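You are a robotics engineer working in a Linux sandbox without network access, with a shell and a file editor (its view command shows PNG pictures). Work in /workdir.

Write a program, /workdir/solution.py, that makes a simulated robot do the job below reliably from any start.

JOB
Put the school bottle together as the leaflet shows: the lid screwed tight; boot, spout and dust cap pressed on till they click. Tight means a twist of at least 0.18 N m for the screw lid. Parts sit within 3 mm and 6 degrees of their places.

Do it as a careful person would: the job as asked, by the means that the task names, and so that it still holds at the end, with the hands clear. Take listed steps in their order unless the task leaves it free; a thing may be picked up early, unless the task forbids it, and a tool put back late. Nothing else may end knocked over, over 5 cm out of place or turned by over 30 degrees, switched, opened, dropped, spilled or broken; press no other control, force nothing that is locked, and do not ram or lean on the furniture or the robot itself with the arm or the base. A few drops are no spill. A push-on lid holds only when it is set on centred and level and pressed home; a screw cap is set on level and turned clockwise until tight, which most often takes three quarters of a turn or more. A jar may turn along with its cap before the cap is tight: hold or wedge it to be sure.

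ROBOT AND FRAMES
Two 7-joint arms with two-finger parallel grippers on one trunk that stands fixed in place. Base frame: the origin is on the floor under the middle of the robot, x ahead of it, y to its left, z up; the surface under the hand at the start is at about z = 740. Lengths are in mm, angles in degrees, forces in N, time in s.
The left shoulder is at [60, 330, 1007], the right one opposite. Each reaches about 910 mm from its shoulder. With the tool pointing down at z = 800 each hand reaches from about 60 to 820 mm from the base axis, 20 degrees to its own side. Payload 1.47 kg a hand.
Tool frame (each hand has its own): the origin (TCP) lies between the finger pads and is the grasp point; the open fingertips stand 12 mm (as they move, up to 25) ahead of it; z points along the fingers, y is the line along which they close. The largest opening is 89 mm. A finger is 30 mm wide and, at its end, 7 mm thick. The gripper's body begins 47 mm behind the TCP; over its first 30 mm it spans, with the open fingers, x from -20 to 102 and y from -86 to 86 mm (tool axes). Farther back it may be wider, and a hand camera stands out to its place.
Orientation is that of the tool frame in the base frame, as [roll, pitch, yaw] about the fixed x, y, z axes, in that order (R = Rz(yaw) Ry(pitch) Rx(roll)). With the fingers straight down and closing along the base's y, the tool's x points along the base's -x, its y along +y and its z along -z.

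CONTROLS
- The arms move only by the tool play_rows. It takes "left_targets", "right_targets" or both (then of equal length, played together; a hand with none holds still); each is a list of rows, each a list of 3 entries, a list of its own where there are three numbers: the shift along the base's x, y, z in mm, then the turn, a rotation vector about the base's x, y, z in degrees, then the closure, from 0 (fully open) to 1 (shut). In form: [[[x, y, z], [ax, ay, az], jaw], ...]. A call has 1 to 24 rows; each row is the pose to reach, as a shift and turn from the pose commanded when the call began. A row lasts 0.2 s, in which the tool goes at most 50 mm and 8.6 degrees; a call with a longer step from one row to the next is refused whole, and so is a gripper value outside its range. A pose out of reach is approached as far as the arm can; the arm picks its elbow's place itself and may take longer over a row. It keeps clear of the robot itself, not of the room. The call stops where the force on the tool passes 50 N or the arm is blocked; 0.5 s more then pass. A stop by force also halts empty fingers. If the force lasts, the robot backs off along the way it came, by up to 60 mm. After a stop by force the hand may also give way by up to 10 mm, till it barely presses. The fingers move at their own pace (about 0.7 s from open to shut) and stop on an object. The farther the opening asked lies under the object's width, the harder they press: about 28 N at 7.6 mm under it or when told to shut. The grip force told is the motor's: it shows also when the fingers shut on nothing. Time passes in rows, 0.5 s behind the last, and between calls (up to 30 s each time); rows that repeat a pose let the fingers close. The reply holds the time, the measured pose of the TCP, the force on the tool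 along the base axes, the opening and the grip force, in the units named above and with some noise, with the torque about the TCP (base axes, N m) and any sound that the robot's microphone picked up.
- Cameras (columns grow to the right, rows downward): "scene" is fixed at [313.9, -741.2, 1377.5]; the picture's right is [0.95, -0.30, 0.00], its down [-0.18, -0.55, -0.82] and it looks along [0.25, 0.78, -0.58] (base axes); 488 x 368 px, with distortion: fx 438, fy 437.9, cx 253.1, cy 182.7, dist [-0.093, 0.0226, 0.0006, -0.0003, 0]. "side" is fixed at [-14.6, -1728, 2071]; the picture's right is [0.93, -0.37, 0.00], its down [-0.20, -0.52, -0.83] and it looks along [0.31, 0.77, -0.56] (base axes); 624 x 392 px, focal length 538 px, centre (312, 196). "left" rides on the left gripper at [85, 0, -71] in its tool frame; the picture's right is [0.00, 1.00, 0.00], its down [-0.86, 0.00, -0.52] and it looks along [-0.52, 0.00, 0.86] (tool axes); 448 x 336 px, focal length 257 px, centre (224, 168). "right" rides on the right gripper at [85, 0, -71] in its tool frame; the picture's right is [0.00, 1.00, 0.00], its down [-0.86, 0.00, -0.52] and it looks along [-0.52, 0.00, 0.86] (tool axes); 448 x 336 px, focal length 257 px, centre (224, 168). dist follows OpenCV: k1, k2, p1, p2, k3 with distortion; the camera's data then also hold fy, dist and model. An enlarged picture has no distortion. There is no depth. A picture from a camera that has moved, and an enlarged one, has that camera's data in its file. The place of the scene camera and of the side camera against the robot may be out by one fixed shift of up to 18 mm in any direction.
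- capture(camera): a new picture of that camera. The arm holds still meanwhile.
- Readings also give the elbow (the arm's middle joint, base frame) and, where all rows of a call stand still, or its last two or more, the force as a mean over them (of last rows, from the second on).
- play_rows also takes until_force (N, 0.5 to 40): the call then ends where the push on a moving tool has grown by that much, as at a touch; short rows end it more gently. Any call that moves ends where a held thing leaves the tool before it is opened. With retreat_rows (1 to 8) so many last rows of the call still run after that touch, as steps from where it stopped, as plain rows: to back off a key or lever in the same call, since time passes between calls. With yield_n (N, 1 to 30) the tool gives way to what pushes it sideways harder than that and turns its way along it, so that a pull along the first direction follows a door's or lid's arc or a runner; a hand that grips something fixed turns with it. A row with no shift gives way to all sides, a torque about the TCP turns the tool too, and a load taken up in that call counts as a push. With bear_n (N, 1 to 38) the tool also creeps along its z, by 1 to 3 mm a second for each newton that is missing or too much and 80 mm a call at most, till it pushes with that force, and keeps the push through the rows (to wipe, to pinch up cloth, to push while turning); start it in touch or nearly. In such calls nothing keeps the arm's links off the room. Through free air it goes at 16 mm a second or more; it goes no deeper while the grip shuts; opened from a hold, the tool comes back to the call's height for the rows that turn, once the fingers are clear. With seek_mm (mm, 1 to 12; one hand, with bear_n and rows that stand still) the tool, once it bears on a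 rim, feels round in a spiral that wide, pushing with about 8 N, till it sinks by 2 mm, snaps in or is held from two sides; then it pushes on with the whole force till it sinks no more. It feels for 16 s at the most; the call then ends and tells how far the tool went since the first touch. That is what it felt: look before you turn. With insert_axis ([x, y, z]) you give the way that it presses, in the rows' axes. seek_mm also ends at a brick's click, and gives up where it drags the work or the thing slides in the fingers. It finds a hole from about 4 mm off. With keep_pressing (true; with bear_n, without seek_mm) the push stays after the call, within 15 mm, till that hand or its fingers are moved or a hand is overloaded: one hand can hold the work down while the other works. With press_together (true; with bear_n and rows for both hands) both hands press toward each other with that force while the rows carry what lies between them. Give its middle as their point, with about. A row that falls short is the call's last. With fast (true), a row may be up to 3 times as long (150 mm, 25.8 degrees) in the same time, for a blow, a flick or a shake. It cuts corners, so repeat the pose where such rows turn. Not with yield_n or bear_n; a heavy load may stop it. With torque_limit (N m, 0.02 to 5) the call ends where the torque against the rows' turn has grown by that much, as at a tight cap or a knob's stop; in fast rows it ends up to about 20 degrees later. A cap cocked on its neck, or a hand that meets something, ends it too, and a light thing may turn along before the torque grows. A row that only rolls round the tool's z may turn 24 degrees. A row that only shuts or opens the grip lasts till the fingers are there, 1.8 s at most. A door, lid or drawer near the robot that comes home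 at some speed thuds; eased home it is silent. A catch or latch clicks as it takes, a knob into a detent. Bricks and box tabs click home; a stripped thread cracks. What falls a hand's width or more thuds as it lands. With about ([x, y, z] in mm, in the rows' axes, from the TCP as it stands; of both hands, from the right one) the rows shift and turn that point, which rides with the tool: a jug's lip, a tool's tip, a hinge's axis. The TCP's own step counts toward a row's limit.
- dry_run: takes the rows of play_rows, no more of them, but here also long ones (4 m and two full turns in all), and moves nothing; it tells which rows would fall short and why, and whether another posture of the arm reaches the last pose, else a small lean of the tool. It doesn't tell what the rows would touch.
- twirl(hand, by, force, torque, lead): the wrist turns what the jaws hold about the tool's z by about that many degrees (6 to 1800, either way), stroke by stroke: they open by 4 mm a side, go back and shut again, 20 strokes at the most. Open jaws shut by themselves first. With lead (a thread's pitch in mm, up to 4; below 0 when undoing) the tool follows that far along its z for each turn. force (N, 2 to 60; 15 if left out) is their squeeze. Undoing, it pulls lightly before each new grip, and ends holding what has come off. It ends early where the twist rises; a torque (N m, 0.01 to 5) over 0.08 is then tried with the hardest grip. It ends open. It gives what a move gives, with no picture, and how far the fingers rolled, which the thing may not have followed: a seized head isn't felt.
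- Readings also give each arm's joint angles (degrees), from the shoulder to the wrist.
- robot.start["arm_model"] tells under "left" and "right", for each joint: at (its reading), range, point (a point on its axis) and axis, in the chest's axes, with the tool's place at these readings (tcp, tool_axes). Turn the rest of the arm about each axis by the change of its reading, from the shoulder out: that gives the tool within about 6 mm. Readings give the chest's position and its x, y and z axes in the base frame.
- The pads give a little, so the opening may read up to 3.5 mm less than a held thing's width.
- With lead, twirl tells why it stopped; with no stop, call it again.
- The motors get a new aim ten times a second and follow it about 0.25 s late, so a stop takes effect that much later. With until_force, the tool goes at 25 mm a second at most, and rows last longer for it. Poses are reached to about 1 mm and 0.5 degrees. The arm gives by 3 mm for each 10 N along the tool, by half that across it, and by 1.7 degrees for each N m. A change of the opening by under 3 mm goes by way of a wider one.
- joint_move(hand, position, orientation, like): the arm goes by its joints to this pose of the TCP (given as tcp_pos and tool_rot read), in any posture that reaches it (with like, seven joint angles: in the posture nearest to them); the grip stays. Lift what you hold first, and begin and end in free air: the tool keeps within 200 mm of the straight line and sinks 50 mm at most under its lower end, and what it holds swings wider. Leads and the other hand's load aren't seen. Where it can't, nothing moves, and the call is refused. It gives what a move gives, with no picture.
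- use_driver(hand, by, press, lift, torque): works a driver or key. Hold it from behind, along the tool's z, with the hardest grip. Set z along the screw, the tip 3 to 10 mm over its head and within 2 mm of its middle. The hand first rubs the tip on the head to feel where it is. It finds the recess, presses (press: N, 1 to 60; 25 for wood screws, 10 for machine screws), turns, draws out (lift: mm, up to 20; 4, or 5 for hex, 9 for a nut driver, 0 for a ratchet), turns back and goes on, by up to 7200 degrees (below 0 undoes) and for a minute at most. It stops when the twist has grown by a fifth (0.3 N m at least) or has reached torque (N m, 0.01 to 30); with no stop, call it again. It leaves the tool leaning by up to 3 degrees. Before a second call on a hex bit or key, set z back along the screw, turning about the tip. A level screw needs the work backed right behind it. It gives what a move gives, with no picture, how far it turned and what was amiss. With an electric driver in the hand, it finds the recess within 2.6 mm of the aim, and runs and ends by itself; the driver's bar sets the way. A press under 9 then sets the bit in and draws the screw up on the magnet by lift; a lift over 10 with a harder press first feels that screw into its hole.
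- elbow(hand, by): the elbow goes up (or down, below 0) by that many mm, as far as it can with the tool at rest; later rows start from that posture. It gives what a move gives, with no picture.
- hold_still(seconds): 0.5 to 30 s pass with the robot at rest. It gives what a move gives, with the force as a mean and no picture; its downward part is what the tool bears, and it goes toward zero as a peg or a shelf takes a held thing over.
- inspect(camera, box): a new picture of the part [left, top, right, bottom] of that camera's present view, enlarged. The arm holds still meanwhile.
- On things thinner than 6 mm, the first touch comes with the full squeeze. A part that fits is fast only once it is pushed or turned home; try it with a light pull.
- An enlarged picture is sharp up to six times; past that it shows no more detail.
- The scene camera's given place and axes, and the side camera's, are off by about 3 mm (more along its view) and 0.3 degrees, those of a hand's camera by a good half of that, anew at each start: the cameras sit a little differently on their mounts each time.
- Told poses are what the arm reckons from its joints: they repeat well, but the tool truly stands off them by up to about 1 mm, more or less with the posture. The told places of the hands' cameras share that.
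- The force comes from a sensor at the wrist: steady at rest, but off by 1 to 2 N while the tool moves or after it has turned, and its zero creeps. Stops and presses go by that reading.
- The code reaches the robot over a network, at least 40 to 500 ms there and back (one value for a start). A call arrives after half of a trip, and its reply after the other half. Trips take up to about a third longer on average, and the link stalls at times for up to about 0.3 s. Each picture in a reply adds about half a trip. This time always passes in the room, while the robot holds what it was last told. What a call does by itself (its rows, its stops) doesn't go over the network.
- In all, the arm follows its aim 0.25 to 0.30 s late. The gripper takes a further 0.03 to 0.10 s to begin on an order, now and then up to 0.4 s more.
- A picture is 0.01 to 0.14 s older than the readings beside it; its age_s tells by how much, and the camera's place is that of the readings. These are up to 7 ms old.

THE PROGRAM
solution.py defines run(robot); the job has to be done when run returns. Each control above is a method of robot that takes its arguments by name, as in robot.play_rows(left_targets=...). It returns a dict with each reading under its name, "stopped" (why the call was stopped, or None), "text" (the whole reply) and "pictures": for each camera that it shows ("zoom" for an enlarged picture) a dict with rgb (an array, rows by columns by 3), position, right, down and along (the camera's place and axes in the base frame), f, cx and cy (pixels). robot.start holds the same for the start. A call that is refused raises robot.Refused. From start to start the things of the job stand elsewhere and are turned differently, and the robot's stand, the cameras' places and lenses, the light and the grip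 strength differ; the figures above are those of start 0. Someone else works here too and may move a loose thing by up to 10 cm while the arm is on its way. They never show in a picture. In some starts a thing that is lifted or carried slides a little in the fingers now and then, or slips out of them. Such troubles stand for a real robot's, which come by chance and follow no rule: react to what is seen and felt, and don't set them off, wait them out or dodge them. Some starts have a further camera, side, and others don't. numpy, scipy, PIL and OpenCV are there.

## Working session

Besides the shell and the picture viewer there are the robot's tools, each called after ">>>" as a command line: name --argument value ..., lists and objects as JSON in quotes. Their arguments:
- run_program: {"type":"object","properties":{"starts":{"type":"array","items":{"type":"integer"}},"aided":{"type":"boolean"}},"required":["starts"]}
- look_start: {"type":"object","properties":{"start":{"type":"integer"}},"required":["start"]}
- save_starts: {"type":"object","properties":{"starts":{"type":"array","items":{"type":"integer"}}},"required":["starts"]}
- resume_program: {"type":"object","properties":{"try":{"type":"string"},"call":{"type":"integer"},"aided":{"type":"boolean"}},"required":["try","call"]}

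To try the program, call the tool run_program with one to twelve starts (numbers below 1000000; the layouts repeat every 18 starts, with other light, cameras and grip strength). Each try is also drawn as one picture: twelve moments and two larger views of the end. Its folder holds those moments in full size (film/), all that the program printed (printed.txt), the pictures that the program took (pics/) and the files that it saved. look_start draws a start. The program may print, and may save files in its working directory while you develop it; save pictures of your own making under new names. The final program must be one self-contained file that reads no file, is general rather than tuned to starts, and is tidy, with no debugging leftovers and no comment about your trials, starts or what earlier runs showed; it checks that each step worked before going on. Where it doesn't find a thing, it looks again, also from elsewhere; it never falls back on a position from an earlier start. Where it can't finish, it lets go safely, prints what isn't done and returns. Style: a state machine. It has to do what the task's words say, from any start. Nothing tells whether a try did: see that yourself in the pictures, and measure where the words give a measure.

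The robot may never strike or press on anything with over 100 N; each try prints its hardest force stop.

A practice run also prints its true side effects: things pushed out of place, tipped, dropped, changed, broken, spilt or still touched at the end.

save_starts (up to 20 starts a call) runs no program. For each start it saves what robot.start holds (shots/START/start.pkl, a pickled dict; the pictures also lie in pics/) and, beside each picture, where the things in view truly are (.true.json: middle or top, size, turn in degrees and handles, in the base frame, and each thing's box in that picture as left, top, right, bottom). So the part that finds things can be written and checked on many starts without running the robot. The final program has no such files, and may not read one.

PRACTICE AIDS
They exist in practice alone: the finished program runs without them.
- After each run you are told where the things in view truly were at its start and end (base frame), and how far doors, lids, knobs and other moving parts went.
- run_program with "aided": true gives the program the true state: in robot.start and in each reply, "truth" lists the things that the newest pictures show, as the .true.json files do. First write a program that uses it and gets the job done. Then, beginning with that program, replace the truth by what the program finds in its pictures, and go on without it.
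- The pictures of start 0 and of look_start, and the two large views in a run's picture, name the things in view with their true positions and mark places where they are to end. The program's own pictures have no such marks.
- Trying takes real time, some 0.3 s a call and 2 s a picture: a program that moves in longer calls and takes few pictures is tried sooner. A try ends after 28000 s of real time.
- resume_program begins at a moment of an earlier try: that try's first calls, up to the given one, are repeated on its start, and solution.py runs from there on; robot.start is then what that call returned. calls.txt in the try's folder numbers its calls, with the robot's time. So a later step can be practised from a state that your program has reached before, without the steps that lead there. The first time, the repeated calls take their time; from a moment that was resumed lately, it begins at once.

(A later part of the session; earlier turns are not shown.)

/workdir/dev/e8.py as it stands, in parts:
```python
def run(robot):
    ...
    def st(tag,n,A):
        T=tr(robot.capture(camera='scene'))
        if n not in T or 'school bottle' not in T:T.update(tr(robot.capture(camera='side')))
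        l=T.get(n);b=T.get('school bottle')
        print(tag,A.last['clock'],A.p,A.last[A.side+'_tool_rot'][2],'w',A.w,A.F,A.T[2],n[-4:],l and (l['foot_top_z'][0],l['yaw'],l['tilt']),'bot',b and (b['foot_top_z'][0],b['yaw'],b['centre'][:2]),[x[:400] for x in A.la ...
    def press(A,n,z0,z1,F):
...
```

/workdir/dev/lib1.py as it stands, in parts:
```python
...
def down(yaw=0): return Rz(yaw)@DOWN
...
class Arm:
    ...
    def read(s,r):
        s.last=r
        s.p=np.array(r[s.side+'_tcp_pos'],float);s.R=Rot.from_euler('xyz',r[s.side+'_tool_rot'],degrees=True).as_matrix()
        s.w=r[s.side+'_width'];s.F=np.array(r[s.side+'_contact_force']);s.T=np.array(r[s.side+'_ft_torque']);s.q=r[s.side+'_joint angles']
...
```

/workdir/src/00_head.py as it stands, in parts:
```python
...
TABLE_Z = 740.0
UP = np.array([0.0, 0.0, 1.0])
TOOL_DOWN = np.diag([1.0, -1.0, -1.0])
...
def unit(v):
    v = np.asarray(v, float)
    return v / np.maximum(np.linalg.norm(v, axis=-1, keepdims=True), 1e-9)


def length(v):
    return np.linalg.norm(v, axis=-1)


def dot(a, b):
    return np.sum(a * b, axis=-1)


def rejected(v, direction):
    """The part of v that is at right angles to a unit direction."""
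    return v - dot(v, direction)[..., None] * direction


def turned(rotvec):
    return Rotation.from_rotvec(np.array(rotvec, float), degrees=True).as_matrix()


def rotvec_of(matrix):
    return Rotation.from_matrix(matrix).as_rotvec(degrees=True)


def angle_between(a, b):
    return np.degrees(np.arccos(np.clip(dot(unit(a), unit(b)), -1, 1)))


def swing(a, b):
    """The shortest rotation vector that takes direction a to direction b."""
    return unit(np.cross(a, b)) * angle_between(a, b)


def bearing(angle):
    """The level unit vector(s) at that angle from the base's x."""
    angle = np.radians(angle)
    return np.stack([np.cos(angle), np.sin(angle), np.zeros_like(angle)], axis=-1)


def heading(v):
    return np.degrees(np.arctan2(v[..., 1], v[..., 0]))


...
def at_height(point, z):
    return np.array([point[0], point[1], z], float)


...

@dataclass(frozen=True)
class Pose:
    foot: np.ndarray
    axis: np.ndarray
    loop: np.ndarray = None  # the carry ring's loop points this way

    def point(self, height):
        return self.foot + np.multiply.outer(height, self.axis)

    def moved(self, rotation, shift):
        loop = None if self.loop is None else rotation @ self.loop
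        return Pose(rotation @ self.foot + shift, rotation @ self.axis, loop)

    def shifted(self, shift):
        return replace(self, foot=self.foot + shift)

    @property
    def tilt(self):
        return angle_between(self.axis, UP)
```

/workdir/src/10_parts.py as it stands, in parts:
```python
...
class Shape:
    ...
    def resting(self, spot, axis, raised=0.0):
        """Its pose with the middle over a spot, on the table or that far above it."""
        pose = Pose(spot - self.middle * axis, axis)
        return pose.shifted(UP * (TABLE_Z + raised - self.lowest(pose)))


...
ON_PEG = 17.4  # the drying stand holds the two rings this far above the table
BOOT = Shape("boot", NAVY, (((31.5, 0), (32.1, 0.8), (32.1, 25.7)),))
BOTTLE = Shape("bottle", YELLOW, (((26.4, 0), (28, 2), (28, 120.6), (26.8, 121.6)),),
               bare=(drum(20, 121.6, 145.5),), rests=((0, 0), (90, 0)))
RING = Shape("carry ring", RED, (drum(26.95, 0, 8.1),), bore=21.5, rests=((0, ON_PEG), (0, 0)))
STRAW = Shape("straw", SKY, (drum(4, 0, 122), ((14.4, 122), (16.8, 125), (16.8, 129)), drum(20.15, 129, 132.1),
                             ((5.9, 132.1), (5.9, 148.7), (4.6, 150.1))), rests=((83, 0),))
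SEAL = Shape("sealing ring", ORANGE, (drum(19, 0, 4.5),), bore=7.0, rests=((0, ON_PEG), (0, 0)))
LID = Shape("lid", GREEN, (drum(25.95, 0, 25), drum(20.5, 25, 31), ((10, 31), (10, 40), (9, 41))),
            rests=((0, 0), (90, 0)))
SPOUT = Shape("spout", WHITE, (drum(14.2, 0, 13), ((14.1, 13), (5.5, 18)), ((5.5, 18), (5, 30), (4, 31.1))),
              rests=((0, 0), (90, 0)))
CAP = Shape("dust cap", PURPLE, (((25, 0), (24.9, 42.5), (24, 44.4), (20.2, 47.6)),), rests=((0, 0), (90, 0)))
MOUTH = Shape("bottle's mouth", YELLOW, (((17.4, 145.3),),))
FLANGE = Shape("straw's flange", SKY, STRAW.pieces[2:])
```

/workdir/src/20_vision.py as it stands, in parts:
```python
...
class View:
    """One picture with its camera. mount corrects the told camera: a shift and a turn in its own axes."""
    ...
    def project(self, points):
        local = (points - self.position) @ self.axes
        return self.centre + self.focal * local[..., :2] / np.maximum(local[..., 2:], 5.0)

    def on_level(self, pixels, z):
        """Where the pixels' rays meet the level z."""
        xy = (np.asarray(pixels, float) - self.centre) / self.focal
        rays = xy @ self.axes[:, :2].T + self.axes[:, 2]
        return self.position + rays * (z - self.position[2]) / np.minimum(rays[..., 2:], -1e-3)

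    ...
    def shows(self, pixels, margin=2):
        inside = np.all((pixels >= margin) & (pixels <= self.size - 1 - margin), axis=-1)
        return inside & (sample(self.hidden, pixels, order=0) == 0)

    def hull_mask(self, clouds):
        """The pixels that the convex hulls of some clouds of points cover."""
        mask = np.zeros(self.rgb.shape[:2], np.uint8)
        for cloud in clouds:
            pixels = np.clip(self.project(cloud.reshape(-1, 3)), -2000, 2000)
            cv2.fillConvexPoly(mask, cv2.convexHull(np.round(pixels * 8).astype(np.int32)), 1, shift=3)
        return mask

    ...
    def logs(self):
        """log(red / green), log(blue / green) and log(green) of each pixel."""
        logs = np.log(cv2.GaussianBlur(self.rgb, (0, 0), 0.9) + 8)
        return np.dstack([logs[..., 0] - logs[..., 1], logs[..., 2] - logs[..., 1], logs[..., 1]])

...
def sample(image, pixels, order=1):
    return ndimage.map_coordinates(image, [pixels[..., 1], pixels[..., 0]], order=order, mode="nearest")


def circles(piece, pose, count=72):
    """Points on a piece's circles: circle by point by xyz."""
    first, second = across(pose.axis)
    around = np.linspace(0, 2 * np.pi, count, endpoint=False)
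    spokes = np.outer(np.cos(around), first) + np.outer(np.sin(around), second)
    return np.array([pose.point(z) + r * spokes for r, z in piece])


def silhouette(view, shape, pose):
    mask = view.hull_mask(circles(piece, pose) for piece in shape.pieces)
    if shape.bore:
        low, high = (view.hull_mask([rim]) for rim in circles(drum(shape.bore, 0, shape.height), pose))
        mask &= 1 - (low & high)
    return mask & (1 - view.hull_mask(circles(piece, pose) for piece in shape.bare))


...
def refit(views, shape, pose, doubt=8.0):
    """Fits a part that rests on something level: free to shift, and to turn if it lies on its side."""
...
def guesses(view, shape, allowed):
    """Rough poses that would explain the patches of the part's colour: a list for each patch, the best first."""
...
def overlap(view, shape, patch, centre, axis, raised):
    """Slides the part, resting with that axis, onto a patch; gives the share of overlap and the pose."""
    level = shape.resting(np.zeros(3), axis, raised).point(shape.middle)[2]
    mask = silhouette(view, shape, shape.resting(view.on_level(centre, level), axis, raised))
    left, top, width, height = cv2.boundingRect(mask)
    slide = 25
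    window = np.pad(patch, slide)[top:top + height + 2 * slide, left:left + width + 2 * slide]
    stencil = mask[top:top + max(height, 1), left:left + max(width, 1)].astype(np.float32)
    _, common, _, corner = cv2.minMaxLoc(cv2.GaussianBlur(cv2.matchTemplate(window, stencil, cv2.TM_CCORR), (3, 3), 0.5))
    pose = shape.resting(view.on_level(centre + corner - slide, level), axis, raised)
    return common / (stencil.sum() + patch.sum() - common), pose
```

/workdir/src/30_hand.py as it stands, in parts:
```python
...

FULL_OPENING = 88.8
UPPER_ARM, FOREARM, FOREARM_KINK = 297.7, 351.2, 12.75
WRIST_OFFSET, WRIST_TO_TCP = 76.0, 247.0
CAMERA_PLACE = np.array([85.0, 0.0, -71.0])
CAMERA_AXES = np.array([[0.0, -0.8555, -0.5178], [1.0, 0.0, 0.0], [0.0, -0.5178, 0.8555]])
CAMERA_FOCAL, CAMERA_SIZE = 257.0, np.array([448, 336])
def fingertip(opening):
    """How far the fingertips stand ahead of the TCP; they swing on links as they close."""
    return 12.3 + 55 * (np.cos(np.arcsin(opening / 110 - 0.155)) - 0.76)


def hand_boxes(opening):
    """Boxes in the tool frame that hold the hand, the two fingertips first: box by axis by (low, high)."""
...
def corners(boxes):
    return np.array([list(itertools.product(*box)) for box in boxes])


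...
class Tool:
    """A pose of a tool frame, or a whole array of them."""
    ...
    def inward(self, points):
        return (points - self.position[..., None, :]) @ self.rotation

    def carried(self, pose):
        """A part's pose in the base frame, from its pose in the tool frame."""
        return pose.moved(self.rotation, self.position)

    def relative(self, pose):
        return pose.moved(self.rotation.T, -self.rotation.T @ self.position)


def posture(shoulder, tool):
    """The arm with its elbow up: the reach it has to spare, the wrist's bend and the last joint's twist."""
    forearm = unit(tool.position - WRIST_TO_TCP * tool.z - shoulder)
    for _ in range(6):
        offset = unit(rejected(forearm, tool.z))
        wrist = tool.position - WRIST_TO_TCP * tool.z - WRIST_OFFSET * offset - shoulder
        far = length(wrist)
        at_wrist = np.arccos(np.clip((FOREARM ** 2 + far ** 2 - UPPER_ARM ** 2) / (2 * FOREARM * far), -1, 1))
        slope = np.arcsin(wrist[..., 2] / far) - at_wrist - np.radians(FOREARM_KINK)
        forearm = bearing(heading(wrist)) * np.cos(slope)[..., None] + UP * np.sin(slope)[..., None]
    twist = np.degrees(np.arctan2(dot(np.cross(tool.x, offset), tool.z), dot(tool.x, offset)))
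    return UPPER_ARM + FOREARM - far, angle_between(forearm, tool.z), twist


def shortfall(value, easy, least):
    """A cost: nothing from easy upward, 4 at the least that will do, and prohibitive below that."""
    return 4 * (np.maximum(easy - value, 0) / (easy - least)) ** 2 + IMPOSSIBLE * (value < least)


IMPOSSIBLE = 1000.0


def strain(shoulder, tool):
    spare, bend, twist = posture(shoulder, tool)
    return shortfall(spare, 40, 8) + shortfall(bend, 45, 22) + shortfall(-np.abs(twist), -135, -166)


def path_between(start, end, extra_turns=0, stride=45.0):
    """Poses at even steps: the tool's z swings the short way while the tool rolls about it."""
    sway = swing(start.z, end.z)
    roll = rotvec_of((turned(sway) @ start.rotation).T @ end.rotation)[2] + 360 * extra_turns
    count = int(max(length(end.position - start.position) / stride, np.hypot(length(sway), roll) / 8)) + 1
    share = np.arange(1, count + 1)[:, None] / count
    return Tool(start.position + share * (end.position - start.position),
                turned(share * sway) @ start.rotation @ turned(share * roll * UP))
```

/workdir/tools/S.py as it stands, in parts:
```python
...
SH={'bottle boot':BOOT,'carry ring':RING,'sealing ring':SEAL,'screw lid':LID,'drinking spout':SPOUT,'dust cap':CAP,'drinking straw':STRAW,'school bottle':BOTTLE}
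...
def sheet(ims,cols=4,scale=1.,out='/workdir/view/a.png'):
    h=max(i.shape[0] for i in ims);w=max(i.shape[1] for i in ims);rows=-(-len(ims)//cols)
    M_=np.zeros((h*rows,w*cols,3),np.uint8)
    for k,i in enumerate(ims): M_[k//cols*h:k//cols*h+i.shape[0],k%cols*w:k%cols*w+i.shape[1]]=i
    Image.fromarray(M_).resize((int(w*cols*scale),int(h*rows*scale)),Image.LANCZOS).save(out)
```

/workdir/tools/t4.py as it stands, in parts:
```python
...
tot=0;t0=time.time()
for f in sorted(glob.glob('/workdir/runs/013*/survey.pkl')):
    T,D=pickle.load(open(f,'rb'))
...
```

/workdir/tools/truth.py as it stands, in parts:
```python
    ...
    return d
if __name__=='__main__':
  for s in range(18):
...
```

```bash
cd /workdir && python3 - <<'EOF'
p='src/20_vision.py';s=open(p).read()
s=s.replace('''    mask = silhouette(view, shape, shape.resting(view.on_level(centre, level), axis, raised))
''','''    whole = replace(shape, pieces=shape.pieces + shape.bare, bare=())
    mask = silhouette(view, whole, shape.resting(view.on_level(centre, level), axis, raised))
''')
open(p,'w').write(s)
p='src/10_parts.py';s=open(p).read()
s+='''@dataclass(frozen=True)
class Step:
    """One picture of the leaflet."""
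    part: Shape
    width: float  # of the part where it is gripped
    grip_low: float  # the fingers reach down to this height on the part
    pitches: tuple  # angles between fingers and axis that will do; above 0 the camera is on the foot's side
    seat: float  # height of its foot above the table once it is set on
    mark: tuple  # what best shows the axis of the stack below it, and the part that this belongs to
    push: float = 1.5  # the most that it is pressed with
    clicks: bool = False

    @property
    def opening(self):
        return self.width + 17


LEANS = (0, -4, 4, -8, 8, -13, 13, -18, 18)
STEPS = (
    Step(BOOT, 64, 5, LEANS, 0, ()),
    Step(BOTTLE, 56, 98, LEANS, 5, (BOOT, BOOT), push=22, clicks=True),
    Step(RING, 54, -0.2, (0,), 126.8, (MOUTH, BOTTLE)),
    Step(STRAW, 11.8, 133.8, (83, 90, 72, 60), 21.5, (MOUTH, BOTTLE)),
    Step(SEAL, 38, -0.2, (0,), 153.8, (FLANGE, STRAW)),
    Step(LID, 52, 6, LEANS, 143, (SEAL, SEAL), push=4.5),
    Step(SPOUT, 28.4, 2.5, LEANS, 168.7, (LID, LID), push=30, clicks=True),
    Step(CAP, 50, 16, LEANS, 162.7, (LID, LID), push=30, clicks=True),
)
STEP_OF = {step.part: step for step in STEPS}
LID_TIGHT_SEAT = 137.7
THREAD_PITCH = 4.0
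TIGHTENING_TORQUE, PROOF_TORQUE = 0.40, 0.26


'''
open(p,'w').write(s)
p='src/30_hand.py';s=open(p).read()
s=s.replace('''IMPOSSIBLE = 1000.0


''','').replace("FULL_OPENING = 88.8\n","IMPOSSIBLE = 1000.0  # the cost of a pose that will not do\nFULL_OPENING = 88.8\n").replace("stride=45.0","stride=40.0")
s=s.replace('''

def posture(''','''
    def backed(self, distance):
        return self.shifted(-distance * self.z)

    def holding(self, in_hand, pose):
        """The nearest pose of the tool that has a part, held as in_hand, at that pose."""
        rotation = turned(swing(self.rotation @ in_hand.axis, pose.axis)) @ self.rotation
        return Tool(pose.foot - rotation @ in_hand.foot, rotation)


def posture(''')
open(p,'w').write(s)
p='src/00_head.py';s=open(p).read()
s=s.replace("return unit(np.cross(a, b)) * angle_between(a, b)","return unit(np.cross(a, b)) * angle_between(a, b)[..., None]")
open(p,'w').write(s)
EOF
cat > src/40_arm.py <<'EOF'
# ---------------------------------------------------------------- driving the arms

class Setback(Exception):
    """Something did not go as planned."""


class Link:
    """Makes the calls to the robot and keeps its newest readings and the sounds that it heard."""

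    def __init__(self, robot):
        self.robot = robot
        self.readings = dict(robot.start)
        self.sounds = ""

    def call(self, control, **arguments):
        try:
            reply = getattr(self.robot, control)(**arguments)
        except self.robot.Refused as refusal:
            raise Setback(f"{control} was refused: {refusal}") from refusal
        self.readings.update(reply)
        self.sounds += "".join(line for line in reply["text"].splitlines() if line.startswith("heard"))
        return reply

    def heard_click(self):
        return "snap" in self.sounds or "click" in self.sounds


class Arm:
    def __init__(self, link, side):
        self.link, self.side = link, side
        self.sign = 1 if side == "left" else -1
        start = link.readings
        self.shoulder = start["chest position"] + np.dot(start["arm_model"][side]["point"][0], start["chest axes"])
        self.aim = self.tool  # the pose last commanded; under load the tool stands off it
        self.closure = float(np.clip(1 - self.opening / FULL_OPENING, 0, 1))
        self.mount, self.tint, self.calibrated = np.zeros(6), None, False
        self.held, self.in_hand = None, None  # the part in the fingers, and its pose in the tool frame

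    def reading(self, name):
        return np.array(self.link.readings[f"{self.side}_{name}"], float)

    @property
    def tool(self):
        return Tool(self.reading("tcp_pos"),
                    Rotation.from_euler("xyz", self.reading("tool_rot"), degrees=True).as_matrix())

    @property
    def opening(self):
        return float(self.reading("width"))

    @property
    def twist(self):
        return self.sign * self.reading("joint angles")[6]

    def grips(self, width):
        return -4 < self.opening - width < 2.5 and self.reading("grip_force") > 5

    def play(self, path, **options):
        rows = [[(position - self.aim.position).tolist(), rotvec_of(rotation @ self.aim.rotation.T).tolist(),
                 self.closure] for position, rotation in zip(path.position, path.rotation)]
        reply = self.link.call("play_rows", **{f"{self.side}_targets": rows}, **options)
        fell_short = bool(reply["stopped"]) or "out of reach" in reply["text"]
        self.aim = self.tool if fell_short else path[-1]
        if reply["stopped"]:
            raise Setback(reply["stopped"])
        return not fell_short

    def route(self, start, goal, stride=40.0):
        """The straight path that rolls the tool the way round which the last joint allows."""
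        def worst_twist(path):
            return np.abs(np.unwrap(np.r_[self.twist, posture(self.shoulder, path)[2]], period=360)[1:]).max()

        return min((path_between(start, goal, turns, stride) for turns in (0, -1, 1)), key=worst_twist)

    def move(self, goal, stride=40.0, **options):
        for _ in range(6):
            path = self.route(self.aim, goal, stride)
            if self.play(path[:21], **options) and len(path.position) <= 21:
                return
        raise Setback(f"the {self.side} hand does not reach where it should")

    def nudge(self, goal, lowering=None):
        """Takes out a good half of what the tool is off its goal; with lowering, it goes down by that instead."""
        shift = 0.55 * (goal.position - self.tool.position)
        if lowering is not None:
            shift[2] = -lowering
        turn = turned(0.55 * rotvec_of(goal.rotation @ self.tool.rotation.T))
        self.move(Tool(self.aim.position + shift, turn @ self.aim.rotation))

    def settle(self, goal):
        for _ in range(4):
            if length(goal.position - self.tool.position) < 0.5:
                return
            self.nudge(goal)
        if length(goal.position - self.tool.position) > 3:
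            raise Setback(f"the {self.side} hand stays off its aim")

    def eased(self, tool):
        """The pose itself, or leaning outward just enough to come within reach."""
        outward = bearing(heading(tool.position - self.shoulder))
        for lean in range(0, 37, 4):
            leaning = Tool(tool.position, turned(lean * np.cross(outward, UP)) @ tool.rotation)
            if posture(self.shoulder, leaning)[0] > 18:
                break
        return leaning

    def travel(self, goal, ceiling):
        """Up, across with hand and load above the ceiling, and down."""
        start = self.aim = self.tool
        points = corners(hand_boxes(self.opening)).reshape(-1, 3)
        if self.held:
            points = np.vstack([points, surface(self.held, self.in_hand)])
        rotations = np.vstack([self.route(start, goal).rotation, [start.rotation]])
        level = ceiling + 20 - np.min(rotations[:, 2] @ points.T)
        for end in (start, goal):
            if end.position[2] < level - 6:
                self.move(self.eased(Tool(at_height(end.position, level), end.rotation)))
        self.move(goal)

    def open(self, opening):
        self.closure = float(np.clip(1 - opening / FULL_OPENING, 0, 1))
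        self.move(self.aim)

    def release(self, opening, distance):
        """Takes the load off, opens and backs away."""
        self.move(self.tool)
        self.held = self.in_hand = None
        self.open(opening)
        self.move(self.aim.backed(distance), stride=15)

    def look(self, point=None, span=None, at_load=False):
        """A picture of the hand's camera, enlarged on a ball if one is given."""
        if point is None:
            picture = self.link.call("capture", camera=self.side)["pictures"][self.side]
        else:
            local = (self.tool.inward(point)[0] - CAMERA_PLACE) @ CAMERA_AXES
            depth = max(local[2], 30)
            half = CAMERA_SIZE / 2 * np.clip(2 * CAMERA_FOCAL * span / depth / CAMERA_SIZE[1], 0.2, 1)
            middle = np.clip(CAMERA_SIZE / 2 + CAMERA_FOCAL * local[:2] / depth, half, CAMERA_SIZE - half)
            box = np.round(np.r_[middle - half, middle + half]).astype(int).tolist()
            picture = self.link.call("inspect", camera=self.side, box=box)["pictures"]["zoom"]
        view = View(picture, self.tint, self.mount)
        self.tint = view.tint
        screens = list(corners(hand_boxes(self.opening)[:6] + [-1.5, 1.5]))
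        if self.held and not at_load:
            screens += clouds(self.held, self.in_hand)
        view.hidden = view.hull_mask(self.tool.outward(screen) for screen in screens)
        return view

    def look_at(self, shape, pose, margin=10, **options):
        return self.look(pose.point(shape.middle), (LOOP_REACH if shape is RING else shape.span) + margin, **options)


EOF
cat > src/50_scene.py <<'EOF'
# ---------------------------------------------------------------- what stands where

LOOP_REACH = 55.0
STANDOFF = 70.0  # the hand lines up this far from a grip and goes straight in from there
MAP = np.moveaxis(np.mgrid[260:900:5, -460:465:5, TABLE_Z:TABLE_Z + 1], 0, -1)[:, :, 0]


def clouds(shape, pose):
    """Points on each convex piece of a part."""
    found = []
    for piece in shape.pieces + shape.bare:
        radii, heights = np.transpose(piece)
        levels = np.linspace(heights[0], heights[-1], int(np.ptp(heights) / 10) + 2)
        rings = zip(np.interp(levels, heights, radii), levels)
        found.append(circles(rings, pose, int(radii.max()) + 2).reshape(-1, 3))
    if pose.loop is not None:
        grid = np.mgrid[27:LOOP_REACH + 1:7, -14:15:7, 0:9:8].reshape(3, -1).T
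        found.append(pose.foot + grid @ [pose.loop, np.cross(pose.axis, pose.loop), pose.axis])
    return found


def surface(shape, pose):
    return np.vstack(clouds(shape, pose))


class Scene:
    def __init__(self):
        self.loose = {}  # the parts that lie about, with their poses
        self.fitted = {}  # the parts of the stack, from the boot up
        self.site = None  # where the stack's axis meets the table
        self.stand = np.zeros((0, 3))
        self.seen_as_table = np.zeros(MAP.shape[:2], bool)
        self.wall_foot, self.wall_normal = np.array([900.0, 0, TABLE_Z]), np.array([-1.0, 0, 0])

    def note_table(self, view):
        """Maps the bare table; where it ends at the back, the leaflet leans away from the robot."""
        pixels = view.project(MAP)
        red, blue, light = (sample(view.logs[..., k], pixels) - view.tint[k] for k in range(3))
        bare = (np.hypot(red, blue) < 0.09) & (light > -0.7) & view.shows(pixels)
        self.seen_as_table |= ndimage.binary_opening(bare, np.ones((4, 4)))
        middle = np.abs(MAP[0, :, 1]) <= 130
        ys, ends = MAP[0, middle, 1], np.max(MAP[:, middle, 0] * self.seen_as_table[:, middle], axis=0)
        usual = np.abs(ends - np.sort(ends)[len(ends) // 2]) < 30
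        if usual.sum() > 20:
            slope, foot = np.polyfit(ys[usual], ends[usual], 1)
            self.wall_foot, self.wall_normal = np.array([foot, 0, TABLE_Z]), unit([-1, slope, 0.4])

    def table_margin(self, points):
        """How far the points lie inside the table's edge; below 0 they lie outside."""
        table = ndimage.binary_fill_holes(ndimage.binary_closing(np.pad(self.seen_as_table, 12), np.ones((9, 9))))
        depth = ndimage.distance_transform_edt(table) - ndimage.distance_transform_edt(~table)
        return 5 * sample(depth, ((np.atleast_2d(points) - MAP[0, 0]) / 5 + 12)[:, 1::-1])

    def note_part(self, shape, pose):
        """The two rings on their pegs also tell where the drying stand's plate and post are."""
        self.loose[shape] = pose
        rings = [self.loose[ring].foot for ring in (RING, SEAL) if ring in self.loose]
        if len(rings) == 2 and all(abs(foot[2] - TABLE_Z - ON_PEG) < 3 for foot in rings) \
                and abs(length(rings[1] - rings[0]) - 76) < 10:
            ahead, origin = bearing(heading(rings[1] - rings[0])), at_height(rings[1], TABLE_Z)
            plate = np.mgrid[-110:101:10, -35:36:10, 8:9].reshape(3, -1).T @ [ahead, np.cross(UP, ahead), UP]
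            post = circles([(11, z) for z in range(10, 61, 10)], Pose(80 * ahead, UP), 10)
            peg = circles([(19, 28)], Pose(-76 * ahead, UP), 16)
            self.stand = origin + np.vstack([plate, post.reshape(-1, 3), peg[0]])

    def could_be_at(self, shape, spot):
        on_stand = len(self.stand) and length(self.stand[:, :2] - spot[:2]).min() < 8
        in_front = dot(spot - self.wall_foot, self.wall_normal) > 0
        return in_front and self.table_margin(spot)[0] > -70 and not (shape is SPOUT and on_stand)

    def move_site(self, point):
        shift = at_height(point, TABLE_Z) - self.site
        self.site = self.site + shift
        self.fitted = {shape: pose.shifted(shift) for shape, pose in self.fitted.items()}

    def seated(self, height, loop=None):
        return Pose(self.site + height * UP, UP, loop)

    @property
    def stack_top(self):
        return max([TABLE_Z] + [pose.foot[2] + shape.height for shape, pose in self.fitted.items()])

    def obstacles(self, *but):
        parts = {**self.loose, **self.fitted}
        return np.vstack([self.stand] + [surface(shape, pose) for shape, pose in parts.items() if shape not in but])

    @property
    def ceiling(self):
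        return np.max(self.obstacles()[:, 2], initial=TABLE_Z + 60)

    def clearance(self, tools, opening, obstacles):
        """The least gap between the hand and the obstacles, the table or the leaflet, for an array of poses."""
        boxes = hand_boxes(opening)
        points = tools.outward(corners(boxes).reshape(-1, 3))
        over_table = points[..., 2] - TABLE_Z + 15 * (np.arange(points.shape[1]) < 16)  # fingertips may go low
        gap = np.minimum(over_table, dot(points - self.wall_foot, self.wall_normal)).min(axis=1)
        local = tools.inward(obstacles).astype(np.float32)
        for low, high in np.swapaxes(boxes, 1, 2).astype(np.float32):
            outside = np.maximum(np.maximum(low - local, local - high), 0)
            gap = np.minimum(gap, np.sqrt(np.einsum("npk,npk->np", outside, outside).min(axis=1, initial=1e6)))
        return gap


EOF
cat > src/60_plan.py <<'EOF'
# ---------------------------------------------------------------- choosing poses

@dataclass(frozen=True)
class Choice:
    cost: float
    arm: Arm
    tool: Tool


def best_of(choices, what):
    best = min(choices, key=lambda choice: choice.cost)
    if best.cost >= IMPOSSIBLE:
        raise Setback(f"no hand finds room or reach {what}")
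    return best


def cheapest(scene, arm, tools, costs, opening, obstacles, standoff=0.0, twist=None):
    """Of some poses, the one that best joins its own cost, an easy posture and room on the way in."""
    wanted = arm.twist if twist is None else twist
    costs = costs + strain(arm.shoulder, tools) + 0.2 * strain(arm.shoulder, tools.backed(standoff))
    costs = costs + np.abs(posture(arm.shoulder, tools)[2] - wanted) * (0.002 if twist is None else 0.1)
    order, best = np.argsort(costs), Choice(IMPOSSIBLE, arm, tools[0])
    for batch in np.array_split(order, len(order) // 12 + 1):
        if costs[batch[0]] >= best.cost:
            break
        gap = np.min([scene.clearance(tools[batch].backed(back), opening, obstacles)
                      for back in np.arange(0, standoff + 1, 35)], axis=0)
        total = costs[batch] + 2 * shortfall(gap, 28, 3)
        if total.min() < best.cost:
            best = Choice(total.min(), arm, tools[batch[np.argmin(total)]])
    return best


YAWS = turned(np.outer(np.arange(0, 360, 10), UP))


def grips_around(pose, width, low, pitch):
    """Tool poses all round a part's axis, with the fingers closing across it and reaching down to a height on it."""
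    spokes = circles([(1, 0)], Pose(np.zeros(3), pose.axis), 36)[0]
    sin, cos = np.sin(np.radians(pitch)), np.cos(np.radians(pitch))
    x, z = cos * spokes - sin * pose.axis, -cos * pose.axis - sin * spokes
    between_pads = pose.point(low + 10 * cos + 15 * abs(sin))
    return Tool(between_pads - (fingertip(width) - 10) * z, np.stack([x, np.cross(z, x), z], axis=-1))


def choose_placing(scene, arm, step, in_hand):
    seat = scene.seated(step.seat)
    level = Tool(np.zeros(3), TOOL_DOWN).holding(in_hand, seat).rotation
    tools = Tool(seat.foot - YAWS @ level @ in_hand.foot, YAWS @ level)
    costs = strain(arm.shoulder, tools.shifted(UP * (scene.stack_top + 20 - seat.foot[2])))
    costs = costs + 2 * (1 + arm.sign * tools.z[:, 1]) * length(tools.z[:, :2])  # a level hand comes from its own side
    if in_hand.loop is not None:
        costs = costs + np.abs(tools.rotation @ in_hand.loop)[:, 1]  # and must not meet the loop there
    return cheapest(scene, arm, tools, costs, step.opening, scene.obstacles(step.part, *scene.fitted))


def choose_grip(scene, arms, step):
    """The hand and grip that do best at picking the part up and at setting it on."""
    pose, choices = scene.loose[step.part], []
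    obstacles = scene.obstacles(step.part)
    if pose.loop is not None:
        obstacles = np.vstack([obstacles, clouds(step.part, pose)[-1]])
    for arm, pitch in itertools.product(arms, step.pitches):
        tools = grips_around(pose, step.width, step.grip_low, pitch)
        costs = ((pitch - step.pitches[0]) / (14 if pose.tilt > 45 else 7)) ** 2 + 8 * tools.rotation[:, 2, 1] ** 2
        grip = cheapest(scene, arm, tools, costs, step.opening, obstacles, STANDOFF)
        if grip.cost < min([IMPOSSIBLE] + [choice.cost for choice in choices]):
            grip = replace(grip, cost=grip.cost + choose_placing(scene, arm, step, grip.tool.relative(pose)).cost)
        choices.append(grip)
    return best_of(choices, f"for the {step.part.name}")


def choose_hold(scene, arms):
    """A grip on the standing bottle from the side, with the camera below, that leaves the lid to the other hand."""
    choices = []
    for arm, (pitch, low) in itertools.product(arms, ((65, 60), (65, 68), (70, 72))):
        tools = grips_around(scene.fitted[BOTTLE], STEP_OF[BOTTLE].width, low, pitch)
        aside = angle_between(rejected(tools.z, UP), bearing(-70 * arm.sign))
        costs = shortfall(-aside, -15, -62)
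        choices.append(cheapest(scene, arm, tools, costs, FULL_OPENING, scene.obstacles(BOTTLE), 1.5 * STANDOFF))
    return best_of(choices, "to steady the bottle")


def choose_vantage(scene, arm, point, distance, aside, twist=None):
    """A pose from which the camera has the point that far ahead of the TCP and aside toward itself, or farther."""
    outward = bearing(heading(point - arm.shoulder))
    leans, extras, yaws = np.mgrid[0:31:10, 0:151:30, :len(YAWS)].reshape(3, -1)
    rotations = turned(np.outer(leans, np.cross(outward, UP))) @ YAWS[yaws] @ TOOL_DOWN
    tools = Tool(point - aside * rotations[..., 0] - (distance + extras)[:, None] * rotations[..., 2], rotations)
    return cheapest(scene, arm, tools, (leans / 10) ** 2 + extras / 30, arm.opening, scene.obstacles(), twist=twist)


def choose_site(scene, arms):
    """Where to build: on the table, in reach of both hands, and leaving them room at the other parts."""
    spots = np.vstack([at_height(scene.loose[BOOT].foot, TABLE_Z), MAP[24:80:2, 56:130:2].reshape(-1, 3)])
    costs = 3.0 * (np.arange(len(spots)) > 0) + shortfall(scene.table_margin(spots), 70, 38)
    for arm in arms:
        costs += shortfall(posture(arm.shoulder, Tool(spots + 260 * UP, TOOL_DOWN))[0], 70, 12)
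    costs += shortfall(length(spots[:, None, :2] - scene.obstacles(BOOT)[:, :2]).min(axis=1), 70, 40)
    for shape, pose in scene.loose.items():
        if shape is not BOOT:
            room = 150 if shape is STRAW else 130
            costs += shortfall(length(spots[:, :2] - pose.point(STEP_OF[shape].grip_low)[:2]), room, room - 42)
    return spots[np.argmin(costs)]


EOF
cat > tools/t5.py <<'EOF'
from S import *
import glob,pic,sys
from truth import truth
class FakeArm:
    def __init__(s,sign): s.sign=sign;s.side='left' if sign>0 else 'right';s.shoulder=np.array([60,330.*sign,1007]);s.twist=90*sign;s.opening=88
arms=[FakeArm(1),FakeArm(-1)]
def mk(d,tint=None):
    v=View(d[3],tint);t=Tool(d[4],d[5])
    v.hidden=v.hull_mask(t.outward(c) for c in corners(hand_boxes(d[6])[:6]+[-3,3]));return v
def load(f):
    T,D=pickle.load(open(f,'rb'));sc=Scene();V=[mk(d) for d in D if d[0]=='wide' and not d[2]]
    for v in V: sc.note_table(v)
    for n,sh in SH.items():
        c=np.array(T[n]['centre'])
        if sh is STRAW:
            for v in V[::-1]:
                G=guesses(v,sh,lambda p:sc.could_be_at(sh,p))
                if G:break
            p=refit([v],sh,G[0][0]).pose;p=p.shifted(c-p.point(sh.middle))
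        else:
            p=Pose(at_height(c,T[n]['foot_top_z'][0]),UP)
            if sh is RING:p=Pose(p.foot-14*bearing(T[n]['yaw']),UP,bearing(T[n]['yaw']))
        sc.note_part(sh,p)
        if not sc.could_be_at(sh,c):print('NOT ALLOWED',n)
    return sc,T
def dry(sc):
    sc.site=choose_site(sc,arms);out=f'site {sc.site[:2]} moved {length(sc.site-sc.loose[BOOT].foot):.0f} '
    for st in STEPS:
        if st.part is BOOT and length(sc.site-sc.loose[BOOT].foot)<3: sc.fitted[BOOT]=sc.loose.pop(BOOT);continue
        loop=None
        try:
            g=choose_grip(sc,arms,st);ih=g.tool.relative(sc.loose[st.part]);pl=choose_placing(sc,g.arm,st,ih)
            gap=sc.clearance(g.tool[None],st.opening,sc.obstacles(st.part))[0]
            out+=f'|{st.part.name[-4:]} {g.arm.side[0]} c{g.cost:.0f} b{np.degrees(np.arctan2(-ih.axis[0],-ih.axis[2])):.0f} g{gap:.0f} t{posture(g.arm.shoulder,g.tool)[2]:.0f}'
            if st.part is STRAW: out+=f'>{posture(g.arm.shoulder,pl.tool)[2]:.0f} h{heading(pl.tool.z):.0f}'
            loop=pl.tool.carried(ih).loop
        except Setback as e: out+='| !!'+str(e)
        sc.loose.pop(st.part);sc.fitted[st.part]=sc.seated(st.seat,loop)
        if st.part is LID:
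            try: h=choose_hold(sc,arms);out+=f'|hold {h.arm.side[0]} c{h.cost:.0f} h{heading(h.tool.z):.0f} z{h.tool.position[2]:.0f}'
            except Setback as e: out+='| !!'+str(e)
    return out
if __name__=='__main__':
  ims=[]
  for f in sorted(glob.glob('/workdir/runs/013*/survey.pkl')):
    sc,T=load(f);t0=time.time();ims.append(np.repeat(sc.seen_as_table[::-1,::-1,None].astype(np.uint8)*200+30,3,2))
    print(f[-13:-11],'wall',int(sc.wall_foot[0]),dry(sc),f'{time.time()-t0:.1f}s')
  sheet(ims,6,1.3)
EOF
cd tools && python3 t5.py
```

```text
36 wall 827 site [ 509. -117.] moved 0 |ttle r c0 b-0 g106 t-89|ring r c4 b-0 g14 t-9|traw r c2 b72 g20 t-141>-39 h90|ring r c3 b-0 g12 t-90|lid r c0 b-0 g25 t-87|hold l c3 h-100 z836|pout l c2 b4 g19 t133| cap l c0 b-0 g34 t93 2.4s
37 wall 824 site [ 430. -150.] moved 283 |boot l c0 b-0 g24 t97|ttle l c0 b-0 g80 t89|ring l c3 b-0 g14 t39|traw r c1 b83 g24 t-140>-27 h90|ring r c3 b-0 g12 t-93|lid r c0 b-0 g25 t-87|hold l c3 h-100 z836|pout r c1 b-0 g19 t-91| cap l c1 b4 g34 t17 3.7s
38 wall 801 site [490.  66.] moved 0 |ttle l c0 b-0 g117 t89|ring l c3 b-0 g14 t69|traw r c1 b83 g24 t85>-32 h90|ring r c5 b-0 g12 t-87|lid r c0 b-0 g25 t-94|hold r c3 h110 z836|pout l c3 b8 g19 t133| cap r c0 b-0 g34 t-91 2.5s
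39 wall 764 site [488. 103.] moved 0 |ttle r c0 b-0 g64 t-86|ring r c4 b-0 g14 t-29|traw r c1 b90 g27 t16>-28 h90|ring r c4 b-0 g12 t-88|lid r c0 b-0 g25 t-85|hold r c3 h110 z836|pout l c1 b-0 g19 t77| cap l c0 b-0 g34 t94 3.1s
40 wall 812 site [472. -43.] moved 0 |ttle r c1 b-4 g40 t-7|ring l c3 b-0 g14 t86|traw r c1 b83 g24 t-139>-30 h90|ring l c3 b-0 g12 t90|lid l c0 b-0 g25 t90|hold l c3 h-110 z836|pout l c1 b-0 g19 t91| cap r c1 b4 g20 t-72 2.6s
41 wall 725 site [480.  50.] moved 282 |boot l c1 b4 g25 t86|ttle l c0 b-0 g103 t88|ring l c3 b-0 g14 t71|traw r c2 b83 g18 t113>-31 h90|ring r c4 b-0 g12 t-88|lid r c1 b-0 g25 t-25|hold r c3 h110 z836|pout r c1 b-0 g19 t-89| cap r c0 b-0 g31 t-85 2.3s
42 wall 791 site [420. 140.] moved 99 |boot r c0 b-0 g25 t-86|ttle r c0 b-0 g98 t-92|ring l c3 b-0 g14 t70|traw r c4 b72 g14 t-75>-37 h90|ring l c3 b-0 g12 t94|lid l c2 b-8 g25 t-16|hold l c3 h-100 z836|pout l c1 b-0 g19 t71| cap r c0 b-0 g34 t-90 2.4s
43 wall 767 site [380. 180.] moved 177 |boot r c0 b-0 g25 t-91|ttle l c0 b-0 g86 t89|ring l c3 b-0 g14 t58|traw r c0 b83 g24 t-109>-35 h110|ring l c3 b-0 g12 t94|lid r c0 b-0 g25 t28|hold l c3 h-100 z836|pout r c2 b-4 g19 t-9| cap r c1 b4 g30 t-19 2.4s
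44 wall 748 site [478. 146.] moved 0 |ttle r c0 b-0 g96 t-87|ring l c3 b-0 g14 t78|traw r c1 b90 g26 t120>-28 h90|ring l c3 b-0 g12 t92|lid r c0 b-0 g25 t-88|hold l c3 h-100 z836|pout r c2 b4 g19 t-7| cap l c0 b-0 g32 t94 1.6s
45 wall 746 site [ 380. -160.] moved 262 |boot l c1 b-0 g25 t85|ttle l c0 b-0 g76 t93|ring l c3 b-0 g14 t70|traw r c2 b83 g24 t139>-24 h90|ring r c3 b-0 g12 t-94|lid l c1 b-0 g25 t85|hold l c3 h-110 z836|pout r c1 b-0 g19 t-102| cap r c0 b-0 g34 t-87 3.2s
46 wall 797 site [551.  87.] moved 0 |ttle l c1 b4 g88 t130|ring l c3 b-0 g14 t64|traw r c2 b83 g20 t133>-32 h80|ring l c3 b-0 g12 t79|lid l c0 b-0 g25 t91|hold l c3 h-100 z836|pout r c4 b8 g15 t83| cap r c1 b-0 g25 t-21 2.8s
47 wall 815 site [510. -50.] moved 115 |boot l c1 b-0 g25 t80|ttle r c0 b-0 g94 t-86|ring l c3 b-0 g14 t58|traw r c1 b83 g23 t90>-32 h90|ring r c3 b-0 g12 t-85|lid r c1 b-0 g25 t24|hold l c3 h-100 z836|pout r c1 b-0 g19 t-92| cap l c0 b-0 g34 t87 3.1s
```

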